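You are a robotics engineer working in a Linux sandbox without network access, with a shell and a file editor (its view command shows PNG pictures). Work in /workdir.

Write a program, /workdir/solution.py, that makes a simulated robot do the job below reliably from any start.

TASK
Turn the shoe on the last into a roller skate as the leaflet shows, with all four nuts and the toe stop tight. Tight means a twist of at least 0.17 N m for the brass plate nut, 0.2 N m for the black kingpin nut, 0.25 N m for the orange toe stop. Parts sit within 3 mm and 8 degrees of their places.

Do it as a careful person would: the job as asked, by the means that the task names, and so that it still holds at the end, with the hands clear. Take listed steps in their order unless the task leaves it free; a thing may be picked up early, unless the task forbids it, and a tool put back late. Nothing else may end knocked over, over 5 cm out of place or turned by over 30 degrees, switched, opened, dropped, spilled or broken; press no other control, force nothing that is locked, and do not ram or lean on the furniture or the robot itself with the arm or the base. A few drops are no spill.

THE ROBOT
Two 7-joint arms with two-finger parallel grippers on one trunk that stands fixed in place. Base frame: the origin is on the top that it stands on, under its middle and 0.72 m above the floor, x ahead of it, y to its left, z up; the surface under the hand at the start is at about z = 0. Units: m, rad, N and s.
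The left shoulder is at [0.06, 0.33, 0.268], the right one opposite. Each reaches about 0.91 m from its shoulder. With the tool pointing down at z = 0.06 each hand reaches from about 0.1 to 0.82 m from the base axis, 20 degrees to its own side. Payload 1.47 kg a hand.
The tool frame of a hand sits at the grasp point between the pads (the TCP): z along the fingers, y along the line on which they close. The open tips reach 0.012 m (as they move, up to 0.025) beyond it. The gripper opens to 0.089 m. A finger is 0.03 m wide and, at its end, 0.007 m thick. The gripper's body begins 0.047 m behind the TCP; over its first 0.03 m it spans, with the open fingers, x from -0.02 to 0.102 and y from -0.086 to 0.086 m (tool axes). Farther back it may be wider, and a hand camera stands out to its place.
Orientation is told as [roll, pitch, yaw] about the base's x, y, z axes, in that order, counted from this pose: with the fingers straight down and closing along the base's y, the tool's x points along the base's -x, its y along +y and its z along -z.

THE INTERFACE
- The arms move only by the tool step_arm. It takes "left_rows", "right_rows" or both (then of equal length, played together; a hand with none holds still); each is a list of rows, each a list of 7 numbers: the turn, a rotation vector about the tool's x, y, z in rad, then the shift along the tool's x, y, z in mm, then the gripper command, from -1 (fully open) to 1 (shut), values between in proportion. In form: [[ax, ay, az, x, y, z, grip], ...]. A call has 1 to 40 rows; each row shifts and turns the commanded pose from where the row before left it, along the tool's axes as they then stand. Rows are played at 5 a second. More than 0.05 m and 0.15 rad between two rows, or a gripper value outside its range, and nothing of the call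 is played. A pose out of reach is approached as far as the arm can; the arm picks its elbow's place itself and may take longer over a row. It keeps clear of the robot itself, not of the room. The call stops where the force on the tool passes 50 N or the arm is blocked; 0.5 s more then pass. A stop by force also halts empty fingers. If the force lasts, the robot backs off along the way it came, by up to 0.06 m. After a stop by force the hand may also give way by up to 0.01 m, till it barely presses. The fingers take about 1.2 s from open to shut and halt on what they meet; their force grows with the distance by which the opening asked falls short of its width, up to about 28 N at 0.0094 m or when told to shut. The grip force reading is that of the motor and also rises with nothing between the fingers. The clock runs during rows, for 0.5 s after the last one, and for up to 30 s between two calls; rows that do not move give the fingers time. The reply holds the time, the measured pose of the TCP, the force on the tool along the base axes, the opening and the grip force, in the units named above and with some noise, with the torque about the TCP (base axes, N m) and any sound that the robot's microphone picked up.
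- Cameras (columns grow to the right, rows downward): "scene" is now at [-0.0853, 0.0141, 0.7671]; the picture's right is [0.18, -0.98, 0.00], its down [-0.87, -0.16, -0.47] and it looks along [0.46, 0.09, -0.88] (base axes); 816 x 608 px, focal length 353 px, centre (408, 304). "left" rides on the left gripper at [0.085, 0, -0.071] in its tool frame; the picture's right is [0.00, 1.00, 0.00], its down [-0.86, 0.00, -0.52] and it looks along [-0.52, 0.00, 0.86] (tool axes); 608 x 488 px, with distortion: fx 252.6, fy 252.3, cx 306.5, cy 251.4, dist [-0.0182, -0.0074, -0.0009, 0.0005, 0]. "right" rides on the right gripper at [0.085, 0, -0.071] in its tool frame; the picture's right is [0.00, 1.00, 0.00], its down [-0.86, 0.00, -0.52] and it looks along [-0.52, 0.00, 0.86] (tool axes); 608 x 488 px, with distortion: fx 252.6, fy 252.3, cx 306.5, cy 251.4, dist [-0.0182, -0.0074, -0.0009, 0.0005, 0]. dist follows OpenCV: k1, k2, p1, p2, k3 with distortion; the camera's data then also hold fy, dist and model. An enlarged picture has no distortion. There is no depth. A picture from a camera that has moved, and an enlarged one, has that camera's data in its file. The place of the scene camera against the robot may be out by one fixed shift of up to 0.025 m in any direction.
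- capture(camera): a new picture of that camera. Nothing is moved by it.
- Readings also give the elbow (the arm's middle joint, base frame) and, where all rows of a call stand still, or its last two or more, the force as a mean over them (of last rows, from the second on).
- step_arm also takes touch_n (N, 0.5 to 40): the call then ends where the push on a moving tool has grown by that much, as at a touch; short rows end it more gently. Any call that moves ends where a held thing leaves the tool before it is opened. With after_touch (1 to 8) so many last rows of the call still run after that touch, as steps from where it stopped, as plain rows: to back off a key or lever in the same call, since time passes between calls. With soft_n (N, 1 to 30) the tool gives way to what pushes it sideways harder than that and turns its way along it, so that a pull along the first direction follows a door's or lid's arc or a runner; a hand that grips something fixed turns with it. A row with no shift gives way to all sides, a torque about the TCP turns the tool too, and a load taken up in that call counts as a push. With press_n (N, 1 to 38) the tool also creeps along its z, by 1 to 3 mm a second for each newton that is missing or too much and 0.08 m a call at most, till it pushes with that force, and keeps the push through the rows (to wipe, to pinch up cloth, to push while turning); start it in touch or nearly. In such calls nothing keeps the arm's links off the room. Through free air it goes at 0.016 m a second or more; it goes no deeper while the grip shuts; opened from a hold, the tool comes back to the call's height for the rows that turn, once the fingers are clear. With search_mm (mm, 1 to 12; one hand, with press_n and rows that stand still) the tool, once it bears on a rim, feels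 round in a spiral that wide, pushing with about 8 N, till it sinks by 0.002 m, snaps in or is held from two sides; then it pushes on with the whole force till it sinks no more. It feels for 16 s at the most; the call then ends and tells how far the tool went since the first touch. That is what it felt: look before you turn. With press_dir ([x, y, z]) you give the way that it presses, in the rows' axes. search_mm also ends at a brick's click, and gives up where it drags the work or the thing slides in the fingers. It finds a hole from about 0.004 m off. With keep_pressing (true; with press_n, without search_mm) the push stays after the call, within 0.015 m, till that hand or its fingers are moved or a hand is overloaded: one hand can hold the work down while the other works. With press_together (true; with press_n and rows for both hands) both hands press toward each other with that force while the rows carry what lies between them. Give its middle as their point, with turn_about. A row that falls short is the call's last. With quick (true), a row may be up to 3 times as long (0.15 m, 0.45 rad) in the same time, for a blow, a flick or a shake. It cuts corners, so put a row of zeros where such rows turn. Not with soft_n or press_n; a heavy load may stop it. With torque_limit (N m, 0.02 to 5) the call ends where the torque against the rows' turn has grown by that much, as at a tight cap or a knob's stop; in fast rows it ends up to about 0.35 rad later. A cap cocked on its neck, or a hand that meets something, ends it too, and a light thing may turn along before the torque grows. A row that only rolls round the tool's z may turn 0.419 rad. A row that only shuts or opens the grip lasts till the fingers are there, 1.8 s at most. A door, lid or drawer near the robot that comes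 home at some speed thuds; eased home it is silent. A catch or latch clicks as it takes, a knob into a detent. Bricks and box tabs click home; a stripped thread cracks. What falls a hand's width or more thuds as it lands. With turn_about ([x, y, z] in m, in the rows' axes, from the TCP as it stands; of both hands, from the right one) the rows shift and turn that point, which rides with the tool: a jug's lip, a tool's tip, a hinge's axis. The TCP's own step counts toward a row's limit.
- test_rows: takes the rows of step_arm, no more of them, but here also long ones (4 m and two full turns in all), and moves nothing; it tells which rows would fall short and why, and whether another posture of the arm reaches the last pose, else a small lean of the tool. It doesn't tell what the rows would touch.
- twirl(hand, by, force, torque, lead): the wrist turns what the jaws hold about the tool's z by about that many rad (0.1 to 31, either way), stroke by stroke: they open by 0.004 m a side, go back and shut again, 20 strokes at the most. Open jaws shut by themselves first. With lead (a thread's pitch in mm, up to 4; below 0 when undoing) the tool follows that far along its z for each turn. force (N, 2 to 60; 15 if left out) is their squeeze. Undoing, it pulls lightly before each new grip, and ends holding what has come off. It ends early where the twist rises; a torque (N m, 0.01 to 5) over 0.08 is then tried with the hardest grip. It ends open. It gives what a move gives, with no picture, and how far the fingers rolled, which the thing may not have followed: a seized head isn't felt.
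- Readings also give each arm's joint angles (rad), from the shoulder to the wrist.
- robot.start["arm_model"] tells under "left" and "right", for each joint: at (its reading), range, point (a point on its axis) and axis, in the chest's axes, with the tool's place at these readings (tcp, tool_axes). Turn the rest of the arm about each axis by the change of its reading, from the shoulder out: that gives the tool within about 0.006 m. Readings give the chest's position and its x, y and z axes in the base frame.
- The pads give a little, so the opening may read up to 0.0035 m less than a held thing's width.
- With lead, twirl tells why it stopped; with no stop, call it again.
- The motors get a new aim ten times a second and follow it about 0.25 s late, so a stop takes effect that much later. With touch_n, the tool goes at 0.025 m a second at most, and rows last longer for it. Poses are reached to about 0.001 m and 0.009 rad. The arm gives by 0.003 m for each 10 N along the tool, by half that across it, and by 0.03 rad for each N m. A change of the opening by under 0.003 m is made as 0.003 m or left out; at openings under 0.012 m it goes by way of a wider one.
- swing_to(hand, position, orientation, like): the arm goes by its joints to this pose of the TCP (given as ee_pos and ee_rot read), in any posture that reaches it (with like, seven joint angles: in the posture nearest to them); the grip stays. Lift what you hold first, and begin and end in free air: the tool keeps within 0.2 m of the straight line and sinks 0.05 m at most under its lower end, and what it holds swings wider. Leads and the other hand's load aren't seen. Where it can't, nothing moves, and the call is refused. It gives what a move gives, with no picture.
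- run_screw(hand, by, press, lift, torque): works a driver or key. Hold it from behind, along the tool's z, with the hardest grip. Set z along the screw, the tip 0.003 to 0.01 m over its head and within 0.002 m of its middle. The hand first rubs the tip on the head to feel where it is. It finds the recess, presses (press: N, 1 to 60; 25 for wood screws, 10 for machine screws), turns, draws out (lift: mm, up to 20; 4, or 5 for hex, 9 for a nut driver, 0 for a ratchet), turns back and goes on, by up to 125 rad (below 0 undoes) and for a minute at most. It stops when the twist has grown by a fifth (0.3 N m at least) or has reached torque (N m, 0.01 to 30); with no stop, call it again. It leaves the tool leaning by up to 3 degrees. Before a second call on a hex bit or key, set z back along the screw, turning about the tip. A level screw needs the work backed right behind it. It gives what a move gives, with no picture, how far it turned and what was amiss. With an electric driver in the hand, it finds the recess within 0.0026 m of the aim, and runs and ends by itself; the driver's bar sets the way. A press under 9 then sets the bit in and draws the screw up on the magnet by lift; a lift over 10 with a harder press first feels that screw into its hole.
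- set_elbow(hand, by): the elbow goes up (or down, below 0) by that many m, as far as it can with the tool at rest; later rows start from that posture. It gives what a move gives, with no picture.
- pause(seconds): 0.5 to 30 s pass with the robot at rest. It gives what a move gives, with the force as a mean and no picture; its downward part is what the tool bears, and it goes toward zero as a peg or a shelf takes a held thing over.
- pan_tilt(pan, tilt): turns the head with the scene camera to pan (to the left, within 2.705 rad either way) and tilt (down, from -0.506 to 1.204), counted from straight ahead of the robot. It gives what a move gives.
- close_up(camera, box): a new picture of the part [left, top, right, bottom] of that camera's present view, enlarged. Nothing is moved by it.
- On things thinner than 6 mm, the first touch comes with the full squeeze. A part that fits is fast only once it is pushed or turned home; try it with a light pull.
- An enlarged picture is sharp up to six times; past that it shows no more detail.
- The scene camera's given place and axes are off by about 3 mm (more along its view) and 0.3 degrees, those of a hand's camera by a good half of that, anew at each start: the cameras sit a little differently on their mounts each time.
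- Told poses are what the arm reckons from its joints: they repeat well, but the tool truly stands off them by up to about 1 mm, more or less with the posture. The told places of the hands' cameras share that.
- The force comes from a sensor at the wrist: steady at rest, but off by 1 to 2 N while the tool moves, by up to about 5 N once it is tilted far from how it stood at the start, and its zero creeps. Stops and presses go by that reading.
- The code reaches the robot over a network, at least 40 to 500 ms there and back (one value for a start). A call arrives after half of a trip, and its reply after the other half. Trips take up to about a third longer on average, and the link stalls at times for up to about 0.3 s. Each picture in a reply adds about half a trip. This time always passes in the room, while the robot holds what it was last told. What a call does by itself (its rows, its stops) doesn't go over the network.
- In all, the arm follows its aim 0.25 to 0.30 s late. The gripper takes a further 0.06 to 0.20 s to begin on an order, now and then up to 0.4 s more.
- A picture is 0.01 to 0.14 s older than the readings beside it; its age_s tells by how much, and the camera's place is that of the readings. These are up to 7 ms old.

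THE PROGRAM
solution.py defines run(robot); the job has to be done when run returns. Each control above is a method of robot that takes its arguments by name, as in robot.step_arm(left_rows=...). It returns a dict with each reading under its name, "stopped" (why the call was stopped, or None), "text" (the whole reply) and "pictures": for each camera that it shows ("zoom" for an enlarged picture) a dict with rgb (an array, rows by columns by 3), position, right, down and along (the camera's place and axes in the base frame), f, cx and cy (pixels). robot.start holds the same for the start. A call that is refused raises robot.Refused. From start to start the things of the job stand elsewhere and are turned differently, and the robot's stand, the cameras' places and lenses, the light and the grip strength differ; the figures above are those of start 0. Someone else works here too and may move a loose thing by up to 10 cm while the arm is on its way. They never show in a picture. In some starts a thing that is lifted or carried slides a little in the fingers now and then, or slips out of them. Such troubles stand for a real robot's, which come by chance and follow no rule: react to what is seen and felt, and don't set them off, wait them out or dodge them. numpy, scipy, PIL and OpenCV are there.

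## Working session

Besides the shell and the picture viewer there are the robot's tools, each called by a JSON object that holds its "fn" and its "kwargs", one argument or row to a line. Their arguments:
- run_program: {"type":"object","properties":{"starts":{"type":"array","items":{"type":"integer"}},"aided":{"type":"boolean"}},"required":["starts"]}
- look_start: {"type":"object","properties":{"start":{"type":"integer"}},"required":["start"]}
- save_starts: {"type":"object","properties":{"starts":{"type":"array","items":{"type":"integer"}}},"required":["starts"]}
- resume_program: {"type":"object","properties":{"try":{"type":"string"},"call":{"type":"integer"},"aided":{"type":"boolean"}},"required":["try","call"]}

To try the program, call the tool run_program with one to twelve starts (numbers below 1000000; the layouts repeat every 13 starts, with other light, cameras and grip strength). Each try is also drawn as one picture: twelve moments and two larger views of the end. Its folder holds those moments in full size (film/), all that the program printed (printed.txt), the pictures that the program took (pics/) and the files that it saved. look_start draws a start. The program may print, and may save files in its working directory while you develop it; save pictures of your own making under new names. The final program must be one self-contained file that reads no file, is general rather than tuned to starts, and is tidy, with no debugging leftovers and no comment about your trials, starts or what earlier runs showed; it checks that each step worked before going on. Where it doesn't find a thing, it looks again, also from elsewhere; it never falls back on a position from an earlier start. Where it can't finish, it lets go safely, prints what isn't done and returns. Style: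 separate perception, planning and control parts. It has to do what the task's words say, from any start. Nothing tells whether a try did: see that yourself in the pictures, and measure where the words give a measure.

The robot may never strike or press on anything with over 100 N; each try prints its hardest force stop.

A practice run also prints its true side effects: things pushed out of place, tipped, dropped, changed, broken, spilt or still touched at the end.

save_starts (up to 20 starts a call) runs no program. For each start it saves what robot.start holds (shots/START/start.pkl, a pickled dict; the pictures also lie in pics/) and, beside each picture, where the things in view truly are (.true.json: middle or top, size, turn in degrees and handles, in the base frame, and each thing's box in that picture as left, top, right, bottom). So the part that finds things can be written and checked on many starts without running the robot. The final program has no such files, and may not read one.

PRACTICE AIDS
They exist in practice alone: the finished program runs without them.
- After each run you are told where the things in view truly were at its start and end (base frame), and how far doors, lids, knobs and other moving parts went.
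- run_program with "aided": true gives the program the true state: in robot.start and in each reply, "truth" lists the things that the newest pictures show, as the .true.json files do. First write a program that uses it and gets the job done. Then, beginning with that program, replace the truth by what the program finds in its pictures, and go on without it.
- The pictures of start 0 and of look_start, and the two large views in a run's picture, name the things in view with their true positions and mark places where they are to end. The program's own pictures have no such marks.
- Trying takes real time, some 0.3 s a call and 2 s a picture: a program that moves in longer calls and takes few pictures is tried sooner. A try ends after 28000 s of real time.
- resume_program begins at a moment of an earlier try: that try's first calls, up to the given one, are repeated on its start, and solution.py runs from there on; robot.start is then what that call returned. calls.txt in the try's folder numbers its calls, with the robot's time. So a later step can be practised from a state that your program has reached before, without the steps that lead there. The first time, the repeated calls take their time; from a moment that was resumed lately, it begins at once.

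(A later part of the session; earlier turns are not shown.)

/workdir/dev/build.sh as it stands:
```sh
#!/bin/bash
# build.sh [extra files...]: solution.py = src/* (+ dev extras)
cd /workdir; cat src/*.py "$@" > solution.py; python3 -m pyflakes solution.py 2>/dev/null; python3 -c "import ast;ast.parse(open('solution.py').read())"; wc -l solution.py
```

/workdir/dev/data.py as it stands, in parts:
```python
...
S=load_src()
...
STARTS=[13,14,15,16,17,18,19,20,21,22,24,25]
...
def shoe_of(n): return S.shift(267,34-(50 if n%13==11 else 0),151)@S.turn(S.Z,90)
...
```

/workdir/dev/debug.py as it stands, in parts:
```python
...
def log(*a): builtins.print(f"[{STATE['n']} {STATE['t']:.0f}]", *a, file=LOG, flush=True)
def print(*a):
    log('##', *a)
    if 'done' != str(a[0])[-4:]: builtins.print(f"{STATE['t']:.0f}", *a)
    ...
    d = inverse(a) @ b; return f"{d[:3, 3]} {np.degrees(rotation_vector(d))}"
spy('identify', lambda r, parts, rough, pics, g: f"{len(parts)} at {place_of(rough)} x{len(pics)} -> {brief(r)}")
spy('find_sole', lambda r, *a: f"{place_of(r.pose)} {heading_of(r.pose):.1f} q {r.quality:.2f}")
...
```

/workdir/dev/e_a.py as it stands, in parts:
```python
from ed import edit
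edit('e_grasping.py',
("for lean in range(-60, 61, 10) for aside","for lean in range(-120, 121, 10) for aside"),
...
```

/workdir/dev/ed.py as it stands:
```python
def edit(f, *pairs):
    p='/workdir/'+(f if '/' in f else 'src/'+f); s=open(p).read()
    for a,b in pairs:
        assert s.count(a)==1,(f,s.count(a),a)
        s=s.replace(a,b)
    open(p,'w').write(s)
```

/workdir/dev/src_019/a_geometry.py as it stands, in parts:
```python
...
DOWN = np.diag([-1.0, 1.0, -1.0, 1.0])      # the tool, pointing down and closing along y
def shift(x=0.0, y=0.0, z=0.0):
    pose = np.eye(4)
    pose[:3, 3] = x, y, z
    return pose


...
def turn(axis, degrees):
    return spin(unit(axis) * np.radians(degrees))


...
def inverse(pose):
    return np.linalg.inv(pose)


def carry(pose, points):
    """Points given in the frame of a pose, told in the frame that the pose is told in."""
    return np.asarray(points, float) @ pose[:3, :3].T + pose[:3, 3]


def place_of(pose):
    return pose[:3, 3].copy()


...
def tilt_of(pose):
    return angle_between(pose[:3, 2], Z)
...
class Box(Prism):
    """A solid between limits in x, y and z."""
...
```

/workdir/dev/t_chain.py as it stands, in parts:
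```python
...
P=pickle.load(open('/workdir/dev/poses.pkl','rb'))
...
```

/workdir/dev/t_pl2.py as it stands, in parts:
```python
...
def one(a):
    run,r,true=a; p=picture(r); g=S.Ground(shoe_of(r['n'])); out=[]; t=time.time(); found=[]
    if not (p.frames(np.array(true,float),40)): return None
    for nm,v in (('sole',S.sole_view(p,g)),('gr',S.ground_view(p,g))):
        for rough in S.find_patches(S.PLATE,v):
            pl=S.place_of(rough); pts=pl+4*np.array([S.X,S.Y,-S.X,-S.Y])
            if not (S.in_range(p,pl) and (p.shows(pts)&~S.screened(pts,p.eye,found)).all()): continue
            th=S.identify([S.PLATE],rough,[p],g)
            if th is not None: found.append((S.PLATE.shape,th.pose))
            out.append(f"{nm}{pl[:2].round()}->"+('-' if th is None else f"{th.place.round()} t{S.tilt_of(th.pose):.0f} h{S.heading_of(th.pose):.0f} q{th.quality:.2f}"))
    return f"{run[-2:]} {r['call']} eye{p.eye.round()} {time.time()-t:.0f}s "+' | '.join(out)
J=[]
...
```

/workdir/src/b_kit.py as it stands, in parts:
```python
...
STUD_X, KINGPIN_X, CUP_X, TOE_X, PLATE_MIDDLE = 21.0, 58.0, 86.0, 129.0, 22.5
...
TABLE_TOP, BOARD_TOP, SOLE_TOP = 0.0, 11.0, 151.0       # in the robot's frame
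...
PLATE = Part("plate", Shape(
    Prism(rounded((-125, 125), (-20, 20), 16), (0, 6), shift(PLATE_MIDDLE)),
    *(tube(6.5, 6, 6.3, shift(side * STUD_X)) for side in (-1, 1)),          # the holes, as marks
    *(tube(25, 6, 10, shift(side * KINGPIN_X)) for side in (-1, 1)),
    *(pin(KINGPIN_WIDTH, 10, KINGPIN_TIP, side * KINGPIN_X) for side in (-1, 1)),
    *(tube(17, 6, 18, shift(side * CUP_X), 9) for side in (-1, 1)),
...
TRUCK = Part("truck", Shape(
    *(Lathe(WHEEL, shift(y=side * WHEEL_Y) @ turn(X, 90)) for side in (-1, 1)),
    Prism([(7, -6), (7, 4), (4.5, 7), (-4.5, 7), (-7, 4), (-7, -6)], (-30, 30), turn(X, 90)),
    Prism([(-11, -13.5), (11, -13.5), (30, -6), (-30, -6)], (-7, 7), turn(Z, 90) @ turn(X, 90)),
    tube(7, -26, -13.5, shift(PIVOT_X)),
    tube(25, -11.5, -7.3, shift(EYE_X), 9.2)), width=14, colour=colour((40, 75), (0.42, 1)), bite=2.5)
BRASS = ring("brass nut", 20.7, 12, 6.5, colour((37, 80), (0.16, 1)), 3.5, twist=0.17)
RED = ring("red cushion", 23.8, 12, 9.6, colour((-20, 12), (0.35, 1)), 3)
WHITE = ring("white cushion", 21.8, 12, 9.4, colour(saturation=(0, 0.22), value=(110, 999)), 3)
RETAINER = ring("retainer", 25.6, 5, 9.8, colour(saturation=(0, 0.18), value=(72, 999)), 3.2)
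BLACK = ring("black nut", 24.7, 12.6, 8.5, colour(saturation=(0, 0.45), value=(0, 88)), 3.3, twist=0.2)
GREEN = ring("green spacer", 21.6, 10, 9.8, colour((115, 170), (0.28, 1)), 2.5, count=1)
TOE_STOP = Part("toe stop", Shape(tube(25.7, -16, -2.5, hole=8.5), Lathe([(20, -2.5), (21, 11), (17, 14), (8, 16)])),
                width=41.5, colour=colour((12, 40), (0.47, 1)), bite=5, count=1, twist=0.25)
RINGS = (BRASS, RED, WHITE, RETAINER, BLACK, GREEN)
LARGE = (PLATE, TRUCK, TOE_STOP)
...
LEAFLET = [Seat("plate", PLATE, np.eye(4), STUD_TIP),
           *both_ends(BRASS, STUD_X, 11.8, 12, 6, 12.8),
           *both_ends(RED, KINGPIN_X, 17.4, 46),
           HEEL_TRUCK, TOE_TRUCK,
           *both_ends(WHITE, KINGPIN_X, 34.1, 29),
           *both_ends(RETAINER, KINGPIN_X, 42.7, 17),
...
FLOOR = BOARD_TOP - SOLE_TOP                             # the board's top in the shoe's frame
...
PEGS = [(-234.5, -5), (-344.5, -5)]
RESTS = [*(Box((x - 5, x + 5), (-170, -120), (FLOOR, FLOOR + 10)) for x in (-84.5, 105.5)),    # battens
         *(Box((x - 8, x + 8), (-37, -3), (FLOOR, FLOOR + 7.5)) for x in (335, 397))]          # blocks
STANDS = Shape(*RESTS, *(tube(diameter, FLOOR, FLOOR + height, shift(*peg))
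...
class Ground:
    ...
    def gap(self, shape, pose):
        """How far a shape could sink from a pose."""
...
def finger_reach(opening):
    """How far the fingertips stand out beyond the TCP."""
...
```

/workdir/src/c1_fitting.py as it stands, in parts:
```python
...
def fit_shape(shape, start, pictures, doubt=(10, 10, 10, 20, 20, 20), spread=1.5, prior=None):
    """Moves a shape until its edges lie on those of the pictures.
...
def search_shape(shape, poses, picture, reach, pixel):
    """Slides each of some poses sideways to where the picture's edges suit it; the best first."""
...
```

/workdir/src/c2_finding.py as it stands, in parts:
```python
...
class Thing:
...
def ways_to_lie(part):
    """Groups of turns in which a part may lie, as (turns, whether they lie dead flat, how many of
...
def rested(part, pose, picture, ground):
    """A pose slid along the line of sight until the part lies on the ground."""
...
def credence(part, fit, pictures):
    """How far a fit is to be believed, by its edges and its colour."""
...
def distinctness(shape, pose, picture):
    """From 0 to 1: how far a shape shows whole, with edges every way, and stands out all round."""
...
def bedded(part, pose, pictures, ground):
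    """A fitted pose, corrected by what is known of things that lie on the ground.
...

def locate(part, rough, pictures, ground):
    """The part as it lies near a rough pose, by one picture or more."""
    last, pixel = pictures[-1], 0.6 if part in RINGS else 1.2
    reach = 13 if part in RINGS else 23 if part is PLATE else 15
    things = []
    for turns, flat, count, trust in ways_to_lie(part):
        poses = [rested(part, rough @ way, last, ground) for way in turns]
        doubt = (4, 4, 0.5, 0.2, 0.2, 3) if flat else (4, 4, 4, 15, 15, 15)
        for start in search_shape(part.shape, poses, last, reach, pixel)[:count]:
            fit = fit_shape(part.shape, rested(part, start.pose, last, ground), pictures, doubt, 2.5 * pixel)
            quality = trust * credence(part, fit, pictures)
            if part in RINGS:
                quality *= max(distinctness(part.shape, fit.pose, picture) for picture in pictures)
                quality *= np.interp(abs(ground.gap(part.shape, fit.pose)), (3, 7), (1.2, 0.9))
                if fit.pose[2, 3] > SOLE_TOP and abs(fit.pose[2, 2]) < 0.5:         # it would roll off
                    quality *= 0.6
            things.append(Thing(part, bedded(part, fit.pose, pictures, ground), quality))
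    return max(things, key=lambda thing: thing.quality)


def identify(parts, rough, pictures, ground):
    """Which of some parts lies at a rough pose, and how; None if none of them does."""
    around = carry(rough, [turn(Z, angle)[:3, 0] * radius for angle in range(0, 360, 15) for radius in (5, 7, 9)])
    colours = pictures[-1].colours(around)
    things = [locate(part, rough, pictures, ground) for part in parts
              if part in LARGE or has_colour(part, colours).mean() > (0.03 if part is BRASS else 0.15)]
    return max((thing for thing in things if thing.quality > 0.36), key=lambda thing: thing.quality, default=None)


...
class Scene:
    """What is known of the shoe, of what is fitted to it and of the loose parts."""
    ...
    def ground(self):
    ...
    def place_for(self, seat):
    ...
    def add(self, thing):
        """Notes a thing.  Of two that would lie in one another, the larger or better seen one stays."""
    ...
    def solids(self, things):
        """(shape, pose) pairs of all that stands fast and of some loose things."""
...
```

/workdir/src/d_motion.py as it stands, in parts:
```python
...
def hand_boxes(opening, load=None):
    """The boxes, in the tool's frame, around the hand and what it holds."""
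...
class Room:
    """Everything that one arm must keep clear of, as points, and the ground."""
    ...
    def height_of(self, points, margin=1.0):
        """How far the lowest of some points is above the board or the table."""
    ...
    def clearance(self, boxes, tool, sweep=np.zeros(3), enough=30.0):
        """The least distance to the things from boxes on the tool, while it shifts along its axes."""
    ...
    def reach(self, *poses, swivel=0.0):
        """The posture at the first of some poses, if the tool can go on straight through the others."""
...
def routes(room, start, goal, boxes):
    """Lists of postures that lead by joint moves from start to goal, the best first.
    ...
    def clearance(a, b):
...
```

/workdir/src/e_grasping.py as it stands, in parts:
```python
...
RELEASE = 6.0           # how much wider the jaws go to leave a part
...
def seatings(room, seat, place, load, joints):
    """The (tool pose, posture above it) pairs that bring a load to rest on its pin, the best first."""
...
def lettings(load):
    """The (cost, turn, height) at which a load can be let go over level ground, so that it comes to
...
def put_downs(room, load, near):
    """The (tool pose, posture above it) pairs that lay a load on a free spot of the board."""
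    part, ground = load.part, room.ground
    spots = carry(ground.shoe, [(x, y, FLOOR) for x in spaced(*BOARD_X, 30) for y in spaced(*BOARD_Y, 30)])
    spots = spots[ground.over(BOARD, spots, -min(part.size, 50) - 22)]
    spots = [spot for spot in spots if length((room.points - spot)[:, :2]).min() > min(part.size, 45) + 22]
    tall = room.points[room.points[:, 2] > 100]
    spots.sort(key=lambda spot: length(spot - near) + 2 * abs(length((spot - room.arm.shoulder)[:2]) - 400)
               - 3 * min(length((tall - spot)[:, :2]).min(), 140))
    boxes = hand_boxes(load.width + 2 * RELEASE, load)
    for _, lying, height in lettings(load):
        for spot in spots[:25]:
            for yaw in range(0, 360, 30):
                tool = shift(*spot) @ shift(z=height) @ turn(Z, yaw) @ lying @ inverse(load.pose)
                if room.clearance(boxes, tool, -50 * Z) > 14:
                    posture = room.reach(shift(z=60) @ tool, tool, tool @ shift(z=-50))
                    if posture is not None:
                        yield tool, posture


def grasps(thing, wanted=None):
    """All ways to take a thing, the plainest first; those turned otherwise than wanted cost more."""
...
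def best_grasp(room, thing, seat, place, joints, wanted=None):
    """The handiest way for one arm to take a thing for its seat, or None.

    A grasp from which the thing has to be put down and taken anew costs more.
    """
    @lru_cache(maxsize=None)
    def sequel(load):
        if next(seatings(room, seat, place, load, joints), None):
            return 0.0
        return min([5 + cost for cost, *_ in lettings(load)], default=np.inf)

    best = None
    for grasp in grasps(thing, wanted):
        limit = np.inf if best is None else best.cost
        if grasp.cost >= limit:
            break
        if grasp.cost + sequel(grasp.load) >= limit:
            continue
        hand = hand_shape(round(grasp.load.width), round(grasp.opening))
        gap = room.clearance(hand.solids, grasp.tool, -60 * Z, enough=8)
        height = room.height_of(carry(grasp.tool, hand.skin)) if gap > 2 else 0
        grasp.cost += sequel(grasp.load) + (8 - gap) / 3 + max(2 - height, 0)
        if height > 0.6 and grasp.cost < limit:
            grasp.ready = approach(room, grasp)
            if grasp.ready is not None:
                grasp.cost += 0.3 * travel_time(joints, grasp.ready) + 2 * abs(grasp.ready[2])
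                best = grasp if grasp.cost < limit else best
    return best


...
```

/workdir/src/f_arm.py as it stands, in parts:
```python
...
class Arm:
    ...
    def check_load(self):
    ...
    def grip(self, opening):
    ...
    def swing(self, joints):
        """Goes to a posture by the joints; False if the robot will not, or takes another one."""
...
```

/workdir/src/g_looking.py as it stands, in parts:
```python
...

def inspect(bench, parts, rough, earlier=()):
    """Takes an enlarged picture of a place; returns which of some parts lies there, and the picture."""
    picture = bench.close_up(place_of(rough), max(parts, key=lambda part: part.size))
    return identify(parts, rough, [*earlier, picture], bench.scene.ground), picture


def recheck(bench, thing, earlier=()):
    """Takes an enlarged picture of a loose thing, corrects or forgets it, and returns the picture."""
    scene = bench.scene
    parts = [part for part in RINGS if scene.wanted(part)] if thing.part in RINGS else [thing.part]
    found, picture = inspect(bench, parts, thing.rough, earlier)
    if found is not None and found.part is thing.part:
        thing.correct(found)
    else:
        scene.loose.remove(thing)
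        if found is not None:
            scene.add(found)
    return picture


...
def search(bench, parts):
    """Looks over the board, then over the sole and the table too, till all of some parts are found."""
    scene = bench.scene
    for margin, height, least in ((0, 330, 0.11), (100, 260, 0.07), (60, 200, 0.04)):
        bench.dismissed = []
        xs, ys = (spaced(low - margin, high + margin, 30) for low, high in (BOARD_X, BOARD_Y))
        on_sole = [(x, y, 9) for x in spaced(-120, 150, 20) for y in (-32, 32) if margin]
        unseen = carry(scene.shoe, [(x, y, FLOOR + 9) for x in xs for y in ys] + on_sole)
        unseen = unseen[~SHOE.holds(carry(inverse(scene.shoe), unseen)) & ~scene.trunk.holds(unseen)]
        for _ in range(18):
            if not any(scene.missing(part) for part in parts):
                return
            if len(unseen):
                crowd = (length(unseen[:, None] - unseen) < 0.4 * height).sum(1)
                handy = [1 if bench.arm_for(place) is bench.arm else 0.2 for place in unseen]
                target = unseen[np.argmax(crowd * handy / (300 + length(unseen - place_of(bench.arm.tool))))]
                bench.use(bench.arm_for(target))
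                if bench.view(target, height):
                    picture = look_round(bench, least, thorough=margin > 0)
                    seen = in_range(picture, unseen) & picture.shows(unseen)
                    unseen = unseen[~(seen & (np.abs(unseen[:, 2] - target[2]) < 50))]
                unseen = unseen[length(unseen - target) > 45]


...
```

```bash
cd /workdir/dev; python3 - <<'E'
from ed import edit
edit('c2_finding.py',('''def locate(part, rough, pictures, ground):
    """The part as it lies near a rough pose, by one picture or more."""''','''def locate(part, rough, pictures, ground, before=None):
    """The part as it lies near a rough pose, by one picture or more; before is how it lay earlier."""'''),
('''    things = []
    for turns, flat, count, trust in ways_to_lie(part):
        poses = [rested(part, rough @ way, last, ground) for way in turns]
        doubt = (4, 4, 0.5, 0.2, 0.2, 3) if flat else (4, 4, 4, 15, 15, 15)
        for start in search_shape(part.shape, poses, last, reach, pixel)[:count]:
            fit = fit_shape(part.shape, rested(part, start.pose, last, ground), pictures, doubt, 2.5 * pixel)
            quality = trust * credence(part, fit, pictures)
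            if part in RINGS:
                quality *= max(distinctness(part.shape, fit.pose, picture) for picture in pictures)
                quality *= np.interp(abs(ground.gap(part.shape, fit.pose)), (3, 7), (1.2, 0.9))
                if fit.pose[2, 3] > SOLE_TOP and abs(fit.pose[2, 2]) < 0.5:         # it would roll off
                    quality *= 0.6
            things.append(Thing(part, bedded(part, fit.pose, pictures, ground), quality))
''','''    starts, things = [] if before is None else [(before, False, 0.7)], []
    for turns, flat, count, trust in ways_to_lie(part):
        poses = [rested(part, rough @ way, last, ground) for way in turns]
        starts += [(rested(part, slid.pose, last, ground), flat, trust)
                   for slid in search_shape(part.shape, poses, last, reach, pixel)[:count]]
    for start, flat, trust in starts:
        doubt = (4, 4, 0.5, 0.2, 0.2, 3) if flat else (4, 4, 4, 15, 15, 15)
        fit = fit_shape(part.shape, start, pictures, doubt, 2.5 * pixel)
        quality = trust * credence(part, fit, pictures)
        if part in RINGS:
            quality *= max(distinctness(part.shape, fit.pose, picture) for picture in pictures)
            quality *= np.interp(abs(ground.gap(part.shape, fit.pose)), (3, 7), (1.2, 0.9))
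            if fit.pose[2, 3] > SOLE_TOP and abs(fit.pose[2, 2]) < 0.5:         # it would roll off the sole
                quality *= 0.6
        things.append(Thing(part, bedded(part, fit.pose, pictures, ground), quality))
'''),('def identify(parts, rough, pictures, ground):','def identify(parts, rough, pictures, ground, before=None):'),
('things = [locate(part, rough, pictures, ground) for part in parts','things = [locate(part, rough, pictures, ground, before) for part in parts'))
edit('g_looking.py',('def inspect(bench, parts, rough, earlier=()):','def inspect(bench, parts, rough, earlier=(), before=None):'),
('[*earlier, picture], bench.scene.ground), picture','[*earlier, picture], bench.scene.ground, before), picture'),
('inspect(bench, parts, thing.rough, earlier)','inspect(bench, parts, thing.rough, earlier, thing.pose if thing.part in LARGE else None)'),
('for y in (-32, 32) if margin]','for y in (-32, 32) if margin or parts == [PLATE]]'))
E
sed -i 's/lambda r, parts, rough, pics, g:/lambda r, parts, rough, pics, g, *b:/' debug.py
cat > t_76.py <<'E'
from t_chain import *
import multiprocessing as mp
def one(n):
    sc=S.Scene(shoe_of(n),[a.kinematics.shoulder for a in arms]); sc.fitted=[]
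    sc.loose=[S.Thing(getattr(S,k),T,q) for k,T,q in P[n] if k!='PLATE']; out=f'{n}'
    for a in arms:
        room=S.Room(a.kinematics,sc.ground,sc.solids(sc.loose)+[(arms[a is arms[0]].parked,np.eye(4))])
        for side,lean,aside in ((-1,0,0),(1,0,0),(1,80,0)):
            hold=S.shift(side*S.KINGPIN_X,0,30)@S.turn(S.Z,90)@S.turn(S.Y,lean)@S.DOWN@S.shift(-aside,0,2-S.finger_reach(8)); load=S.Thing(S.PLATE,S.inverse(hold)); t=time.time()
            p=next(S.put_downs(room,load,np.array([300,0,200.])),None)
            out+=f" | {a.side[0]} "+('NONE' if p is None else f"{S.place_of(p[0]@load.pose)[:2].round()} t{S.tilt_of(p[0]@load.pose):.0f}")+f" {time.time()-t:.0f}s"
    return out
with mp.Pool(2) as p:
    for r in p.imap(one,STARTS): print(r,flush=True)
E
OMP_NUM_THREADS=1 python3 t_76.py
```

```text
13 | l [392. 304.] t0 0s | l [392. 304.] t0 0s | l [392. 334.] t25 0s | r [392. 304.] t0 0s | r [392. 304.] t0 0s | r NONE 0s
14 | l [ 392. -144.] t0 0s | l [ 392. -144.] t0 0s | l NONE 1s | r [ 392. -144.] t0 0s | r [ 392. -144.] t0 0s | r NONE 1s
15 | l [302. 274.] t0 0s | l [ 392. -234.] t0 0s | l NONE 0s | r [ 392. -234.] t0 0s | r [ 392. -234.] t0 0s | r [ 392. -234.] t108 0s
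16 | l [332. 274.] t0 0s | l [332. 274.] t0 0s | l NONE 0s | r [332. 274.] t0 0s | r [332. 274.] t0 0s | r NONE 0s
17 | l [ 392. -144.] t0 0s | l [ 392. -144.] t0 0s | l NONE 1s | r [ 392. -174.] t0 0s | r [ 392. -174.] t0 0s | r NONE 1s
18 | l [392. 364.] t0 0s | l [392. 364.] t0 0s | l [ 392. -264.] t25 0s | r [ 392. -234.] t0 0s | r [ 392. -234.] t0 0s | r [ 392. -264.] t25 0s
19 | l NONE 0s | l NONE 0s | l NONE 0s | r NONE 0s | r NONE 0s | r NONE 0s
20 | l NONE 0s | l NONE 0s | l NONE 0s | r [ 392. -144.] t25 0s | r [ 392. -144.] t25 0s | r NONE 0s
21 | l [392. 274.] t0 0s | l [392. 274.] t0 0s | l [392. 274.] t25 0s | r [392. 274.] t0 0s | r [392. 334.] t0 0s | r [392. 274.] t108 0s
22 | l [392. 364.] t0 0s | l [392. 364.] t0 0s | l [392. 363.] t25 0s | r [392. 364.] t0 0s | r [392. 364.] t0 0s | r NONE 0s
24 | l NONE 0s | l NONE 0s | l NONE 0s | r NONE 0s | r NONE 0s | r NONE 0s
25 | l [ 392. -144.] t0 0s | l [392. 214.] t0 0s | l NONE 1s | r [ 392. -144.] t0 0s | r [ 392. -174.] t0 0s | r [ 362. -234.] t25 0s
```

```bash
cd /workdir/dev; python3 - <<'E'
from ed import edit
edit('b_kit.py',('''RESTS = [*(Box((x - 5, x + 5), (-170, -120), (FLOOR, FLOOR + 10)) for x in (-84.5, 105.5)),    # battens
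''','''BATTENS = shift(10.5, -145, FLOOR + 10)                  # the middle between their tops
RESTS = [*(Box((x - 5, x + 5), (-170, -120), (FLOOR, FLOOR + 10)) for x in (-84.5, 105.5)),    # battens
'''))
edit('e_grasping.py',('''lay a load on a free spot of the board."""''','''lay a load on a free spot of the board, or the
    plate back on its battens."""'''),
('''    boxes = hand_boxes(load.width + 2 * RELEASE, load)
    for _, lying, height in lettings(load):
        for spot in spots[:25]:
            for yaw in range(0, 360, 30):
                tool = shift(*spot) @ shift(z=height) @ turn(Z, yaw) @ lying @ inverse(load.pose)
                if room.clearance(boxes, tool, -50 * Z) > 14:
                    posture = room.reach(shift(z=60) @ tool, tool, tool @ shift(z=-50))
                    if posture is not None:
                        yield tool, posture
''','''    places = [ground.shoe @ BATTENS @ turn(Z, yaw) @ shift(-PLATE_MIDDLE) for yaw in (0, 180) if part is PLATE]
    places += [shift(*spot) @ turn(Z, yaw) for spot in spots[:25] for yaw in range(0, 360, 30)]
    boxes = hand_boxes(load.width + 2 * RELEASE, load)
    for (_, lying, height), place in itertools.product(lettings(load), places):
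        tool = shift(z=height) @ place @ lying @ inverse(load.pose)
        if room.clearance(boxes, shift(z=15) @ tool, -50 * Z) > 14:
            posture = room.reach(shift(z=60) @ tool, tool, tool @ shift(z=-50))
            if posture is not None:
                yield tool, posture
'''),
('''        height = room.height_of(carry(grasp.tool, hand.skin)) if gap > 2 else 0
''','''        height = room.height_of(carry(grasp.tool, hand.skin)) if gap > least_gap else 0
'''),('''    best = None
    for grasp in grasps(thing, wanted):''','''    best, least_gap = None, 0.8 if thing.part is PLATE and tilt_of(thing.pose) < 5 else 2.0     # it is that thin
    for grasp in grasps(thing, wanted):'''))
E
OMP_NUM_THREADS=1 python3 t_76.py
```

```text
13 | l [412.  22.] t0 0s | l [412.  22.] t0 0s | l [392. 304.] t25 0s | r [412.  22.] t0 0s | r [412.  22.] t0 0s | r NONE 0s
14 | l [412.  22.] t0 0s | l [412.  22.] t0 0s | l NONE 1s | r [412.  22.] t0 0s | r [412.  22.] t0 0s | r [ 392. -144.] t108 0s
15 | l [412.  22.] t0 0s | l [412.  22.] t0 0s | l [ 392. -264.] t25 0s | r [412.  22.] t0 0s | r [412.  22.] t0 0s | r [ 392. -264.] t25 0s
16 | l [412.  22.] t0 0s | l [412.  22.] t0 0s | l [332. 274.] t25 0s | r [412.  22.] t0 0s | r [412.  22.] t0 0s | r NONE 0s
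17 | l [412.  22.] t0 0s | l [412.  22.] t0 0s | l [ 392. -174.] t25 0s | r [412.  22.] t0 0s | r [412.  22.] t0 0s | r [ 392. -174.] t25 0s
18 | l [412.  22.] t0 0s | l [412.  22.] t0 0s | l [ 392. -234.] t25 0s | r [412.  22.] t0 0s | r [412.  22.] t0 0s | r [ 392. -234.] t25 0s
19 | l [412.  22.] t0 0s | l [412.  22.] t0 0s | l NONE 0s | r [412.  22.] t0 0s | r [412.  22.] t0 0s | r NONE 0s
20 | l [412.  22.] t0 0s | l [412.  22.] t0 0s | l NONE 0s | r [412.  22.] t0 0s | r [412.  22.] t0 0s | r NONE 0s
21 | l [412.  22.] t0 0s | l [412.  22.] t0 0s | l [392. 274.] t25 0s | r [412.  22.] t0 0s | r [412.  22.] t0 0s | r [392. 274.] t108 0s
22 | l [412.  22.] t0 0s | l [412.  22.] t0 0s | l [392. 363.] t25 0s | r [412.  22.] t0 0s | r [412.  22.] t0 0s | r NONE 0s
24 | l [412. -28.] t0 0s | l [412. -28.] t0 0s | l [392. 343.] t25 0s | r [412. -28.] t0 0s | r [412. -28.] t0 0s | r NONE 0s
25 | l [412.  22.] t0 0s | l [412.  22.] t0 0s | l [392. 214.] t25 0s | r [412.  22.] t0 0s | r [412.  22.] t0 0s | r [ 392. -174.] t25 0s
```

```bash
cd /workdir/dev; cat > x_drop3.py <<'E'


# DEV ONLY: forced drops near the skate, in the first steps or in the later ones; nuts believed upside down
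DROP = dict(rng=None, done=Counter(), flipped=set(), count=0)
def rng_of(bench):
    if DROP['rng'] is None:
        DROP['rng'] = np.random.default_rng(int(abs(np.sum(bench.robot.start['pictures']['scene']['rgb'], dtype=np.int64)) % 100000))
        DROP['early'] = DROP['rng'].random() < 0.33
        STATE['limit'] = 1700 if DROP['early'] else 2500
        if DROP['early']: del LEAFLET[5:]
        log('## MODE', 'early' if DROP['early'] else 'late')
    return DROP['rng']
_bring_over = bring_over
def bring_over(bench, seat):
    arm, rng = bench.arm, rng_of(bench)
    room = bench.room()
    first = next(seatings(room, seat, bench.scene.place_for(seat), arm.load, arm.joints), None)
    chances = {PLATE: 0.9, BRASS: 0.3, RED: 0.7} if DROP['early'] else {TRUCK: 0.6, WHITE: 0.25, RETAINER: 0.25, BLACK: 0.4, GREEN: 0.4, TOE_STOP: 0.6}
    if first is not None:
        DROP['done'][seat] += 1
        route = next(routes(room, arm.joints, first[1], hand_boxes(arm.width, arm.load)), None)
        if DROP['done'][seat] == 1 and DROP['count'] < 4 and rng.random() < chances.get(seat.part, 0) and route is not None:
            DROP['count'] += 1
            u = len(route) - 1 + rng.uniform(0.45, 1.05); k = int(u)
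            for via in route[:k]: arm.swing(via)
            if k < len(route): arm.swing(arm.joints + (u - k) * (route[k] - arm.joints))
            load, arm.load = arm.load, None
            log('## FORCED DROP', seat.name, place_of(arm.tool @ load.pose))
            arm.grip(load.width + 14); arm.grip(0); arm.load = load
            arm.check_load(); log('## (it stayed)')
    return _bring_over(bench, seat)
_get_ready = get_ready
def get_ready(bench, thing, seat):
    rng = rng_of(bench)
    if thing.part is (BRASS if DROP['early'] else BLACK) and thing.part not in DROP['flipped']:
        DROP['flipped'].add(thing.part)
        if rng.random() < (0.7 if DROP['early'] else 0.3): thing.pose = thing.pose @ turn(X, 180); log('## BELIEF FLIPPED'); DROP['done'][seat] += 1; DROP['count'] += 1
    return _get_ready(bench, thing, seat)
E
OMP_NUM_THREADS=1 python3 t_reg.py; ./build.sh dev/debug.py dev/x_drop3.py
```

```text
plate 36 q [0.58, 0.71, 0.8] xy [0.8 2.  2.1] tilt [0. 0. 0.] []
white cushion 72 q [0.54, 0.71, 1.01] xy [0.9 1.7 2.5] tilt [0. 0. 1.] []
brass nut 72 q [0.76, 0.82, 0.96] xy [1.1 1.7 5.1] tilt [0. 1. 3.] [(0.9, 5.1, 2.2, 15.0, 90.0)]
black nut 72 q [0.58, 0.63, 0.75] xy [0.9 1.8 3.4] tilt [ 0.  8. 23.] [(0.6, 2.1, 18.4, 19.0, 0.0), (0.6, 1.1, 16.2, 22.0, 0.0), (0.7, 2.5, 16.2, 24.0, 0.0), (0.6, 3.4, 22.6, 25.0, 0.0)]
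retainer 72 q [0.45, 0.62, 0.85] xy [1.  1.4 1.8] tilt [0. 0. 0.] []
red cushion 72 q [0.0, 0.67, 0.92] xy [ 0.9  1.5 99. ] tilt [ 0.  1. 99.] [(0.0, 99.0, 99.0, 13.0, 41.0), (0.0, 99.0, 99.0, 13.0, 41.0)]
truck 72 q [0.56, 0.63, 0.69] xy [0.7 1.3 1.8] tilt [1. 2. 2.] []
toe stop 36 q [0.74, 0.76, 0.82] xy [0.5 1.4 1.7] tilt [0. 0. 0.] []
green spacer 36 q [0.54, 0.7, 0.88] xy [0.6 1.  1.2] tilt [0. 0. 0.] []
2232 solution.py
```

```bash
cd /workdir; rm -rf dev/src_020; cp -r src dev/src_020
```

```text
(no output)
```

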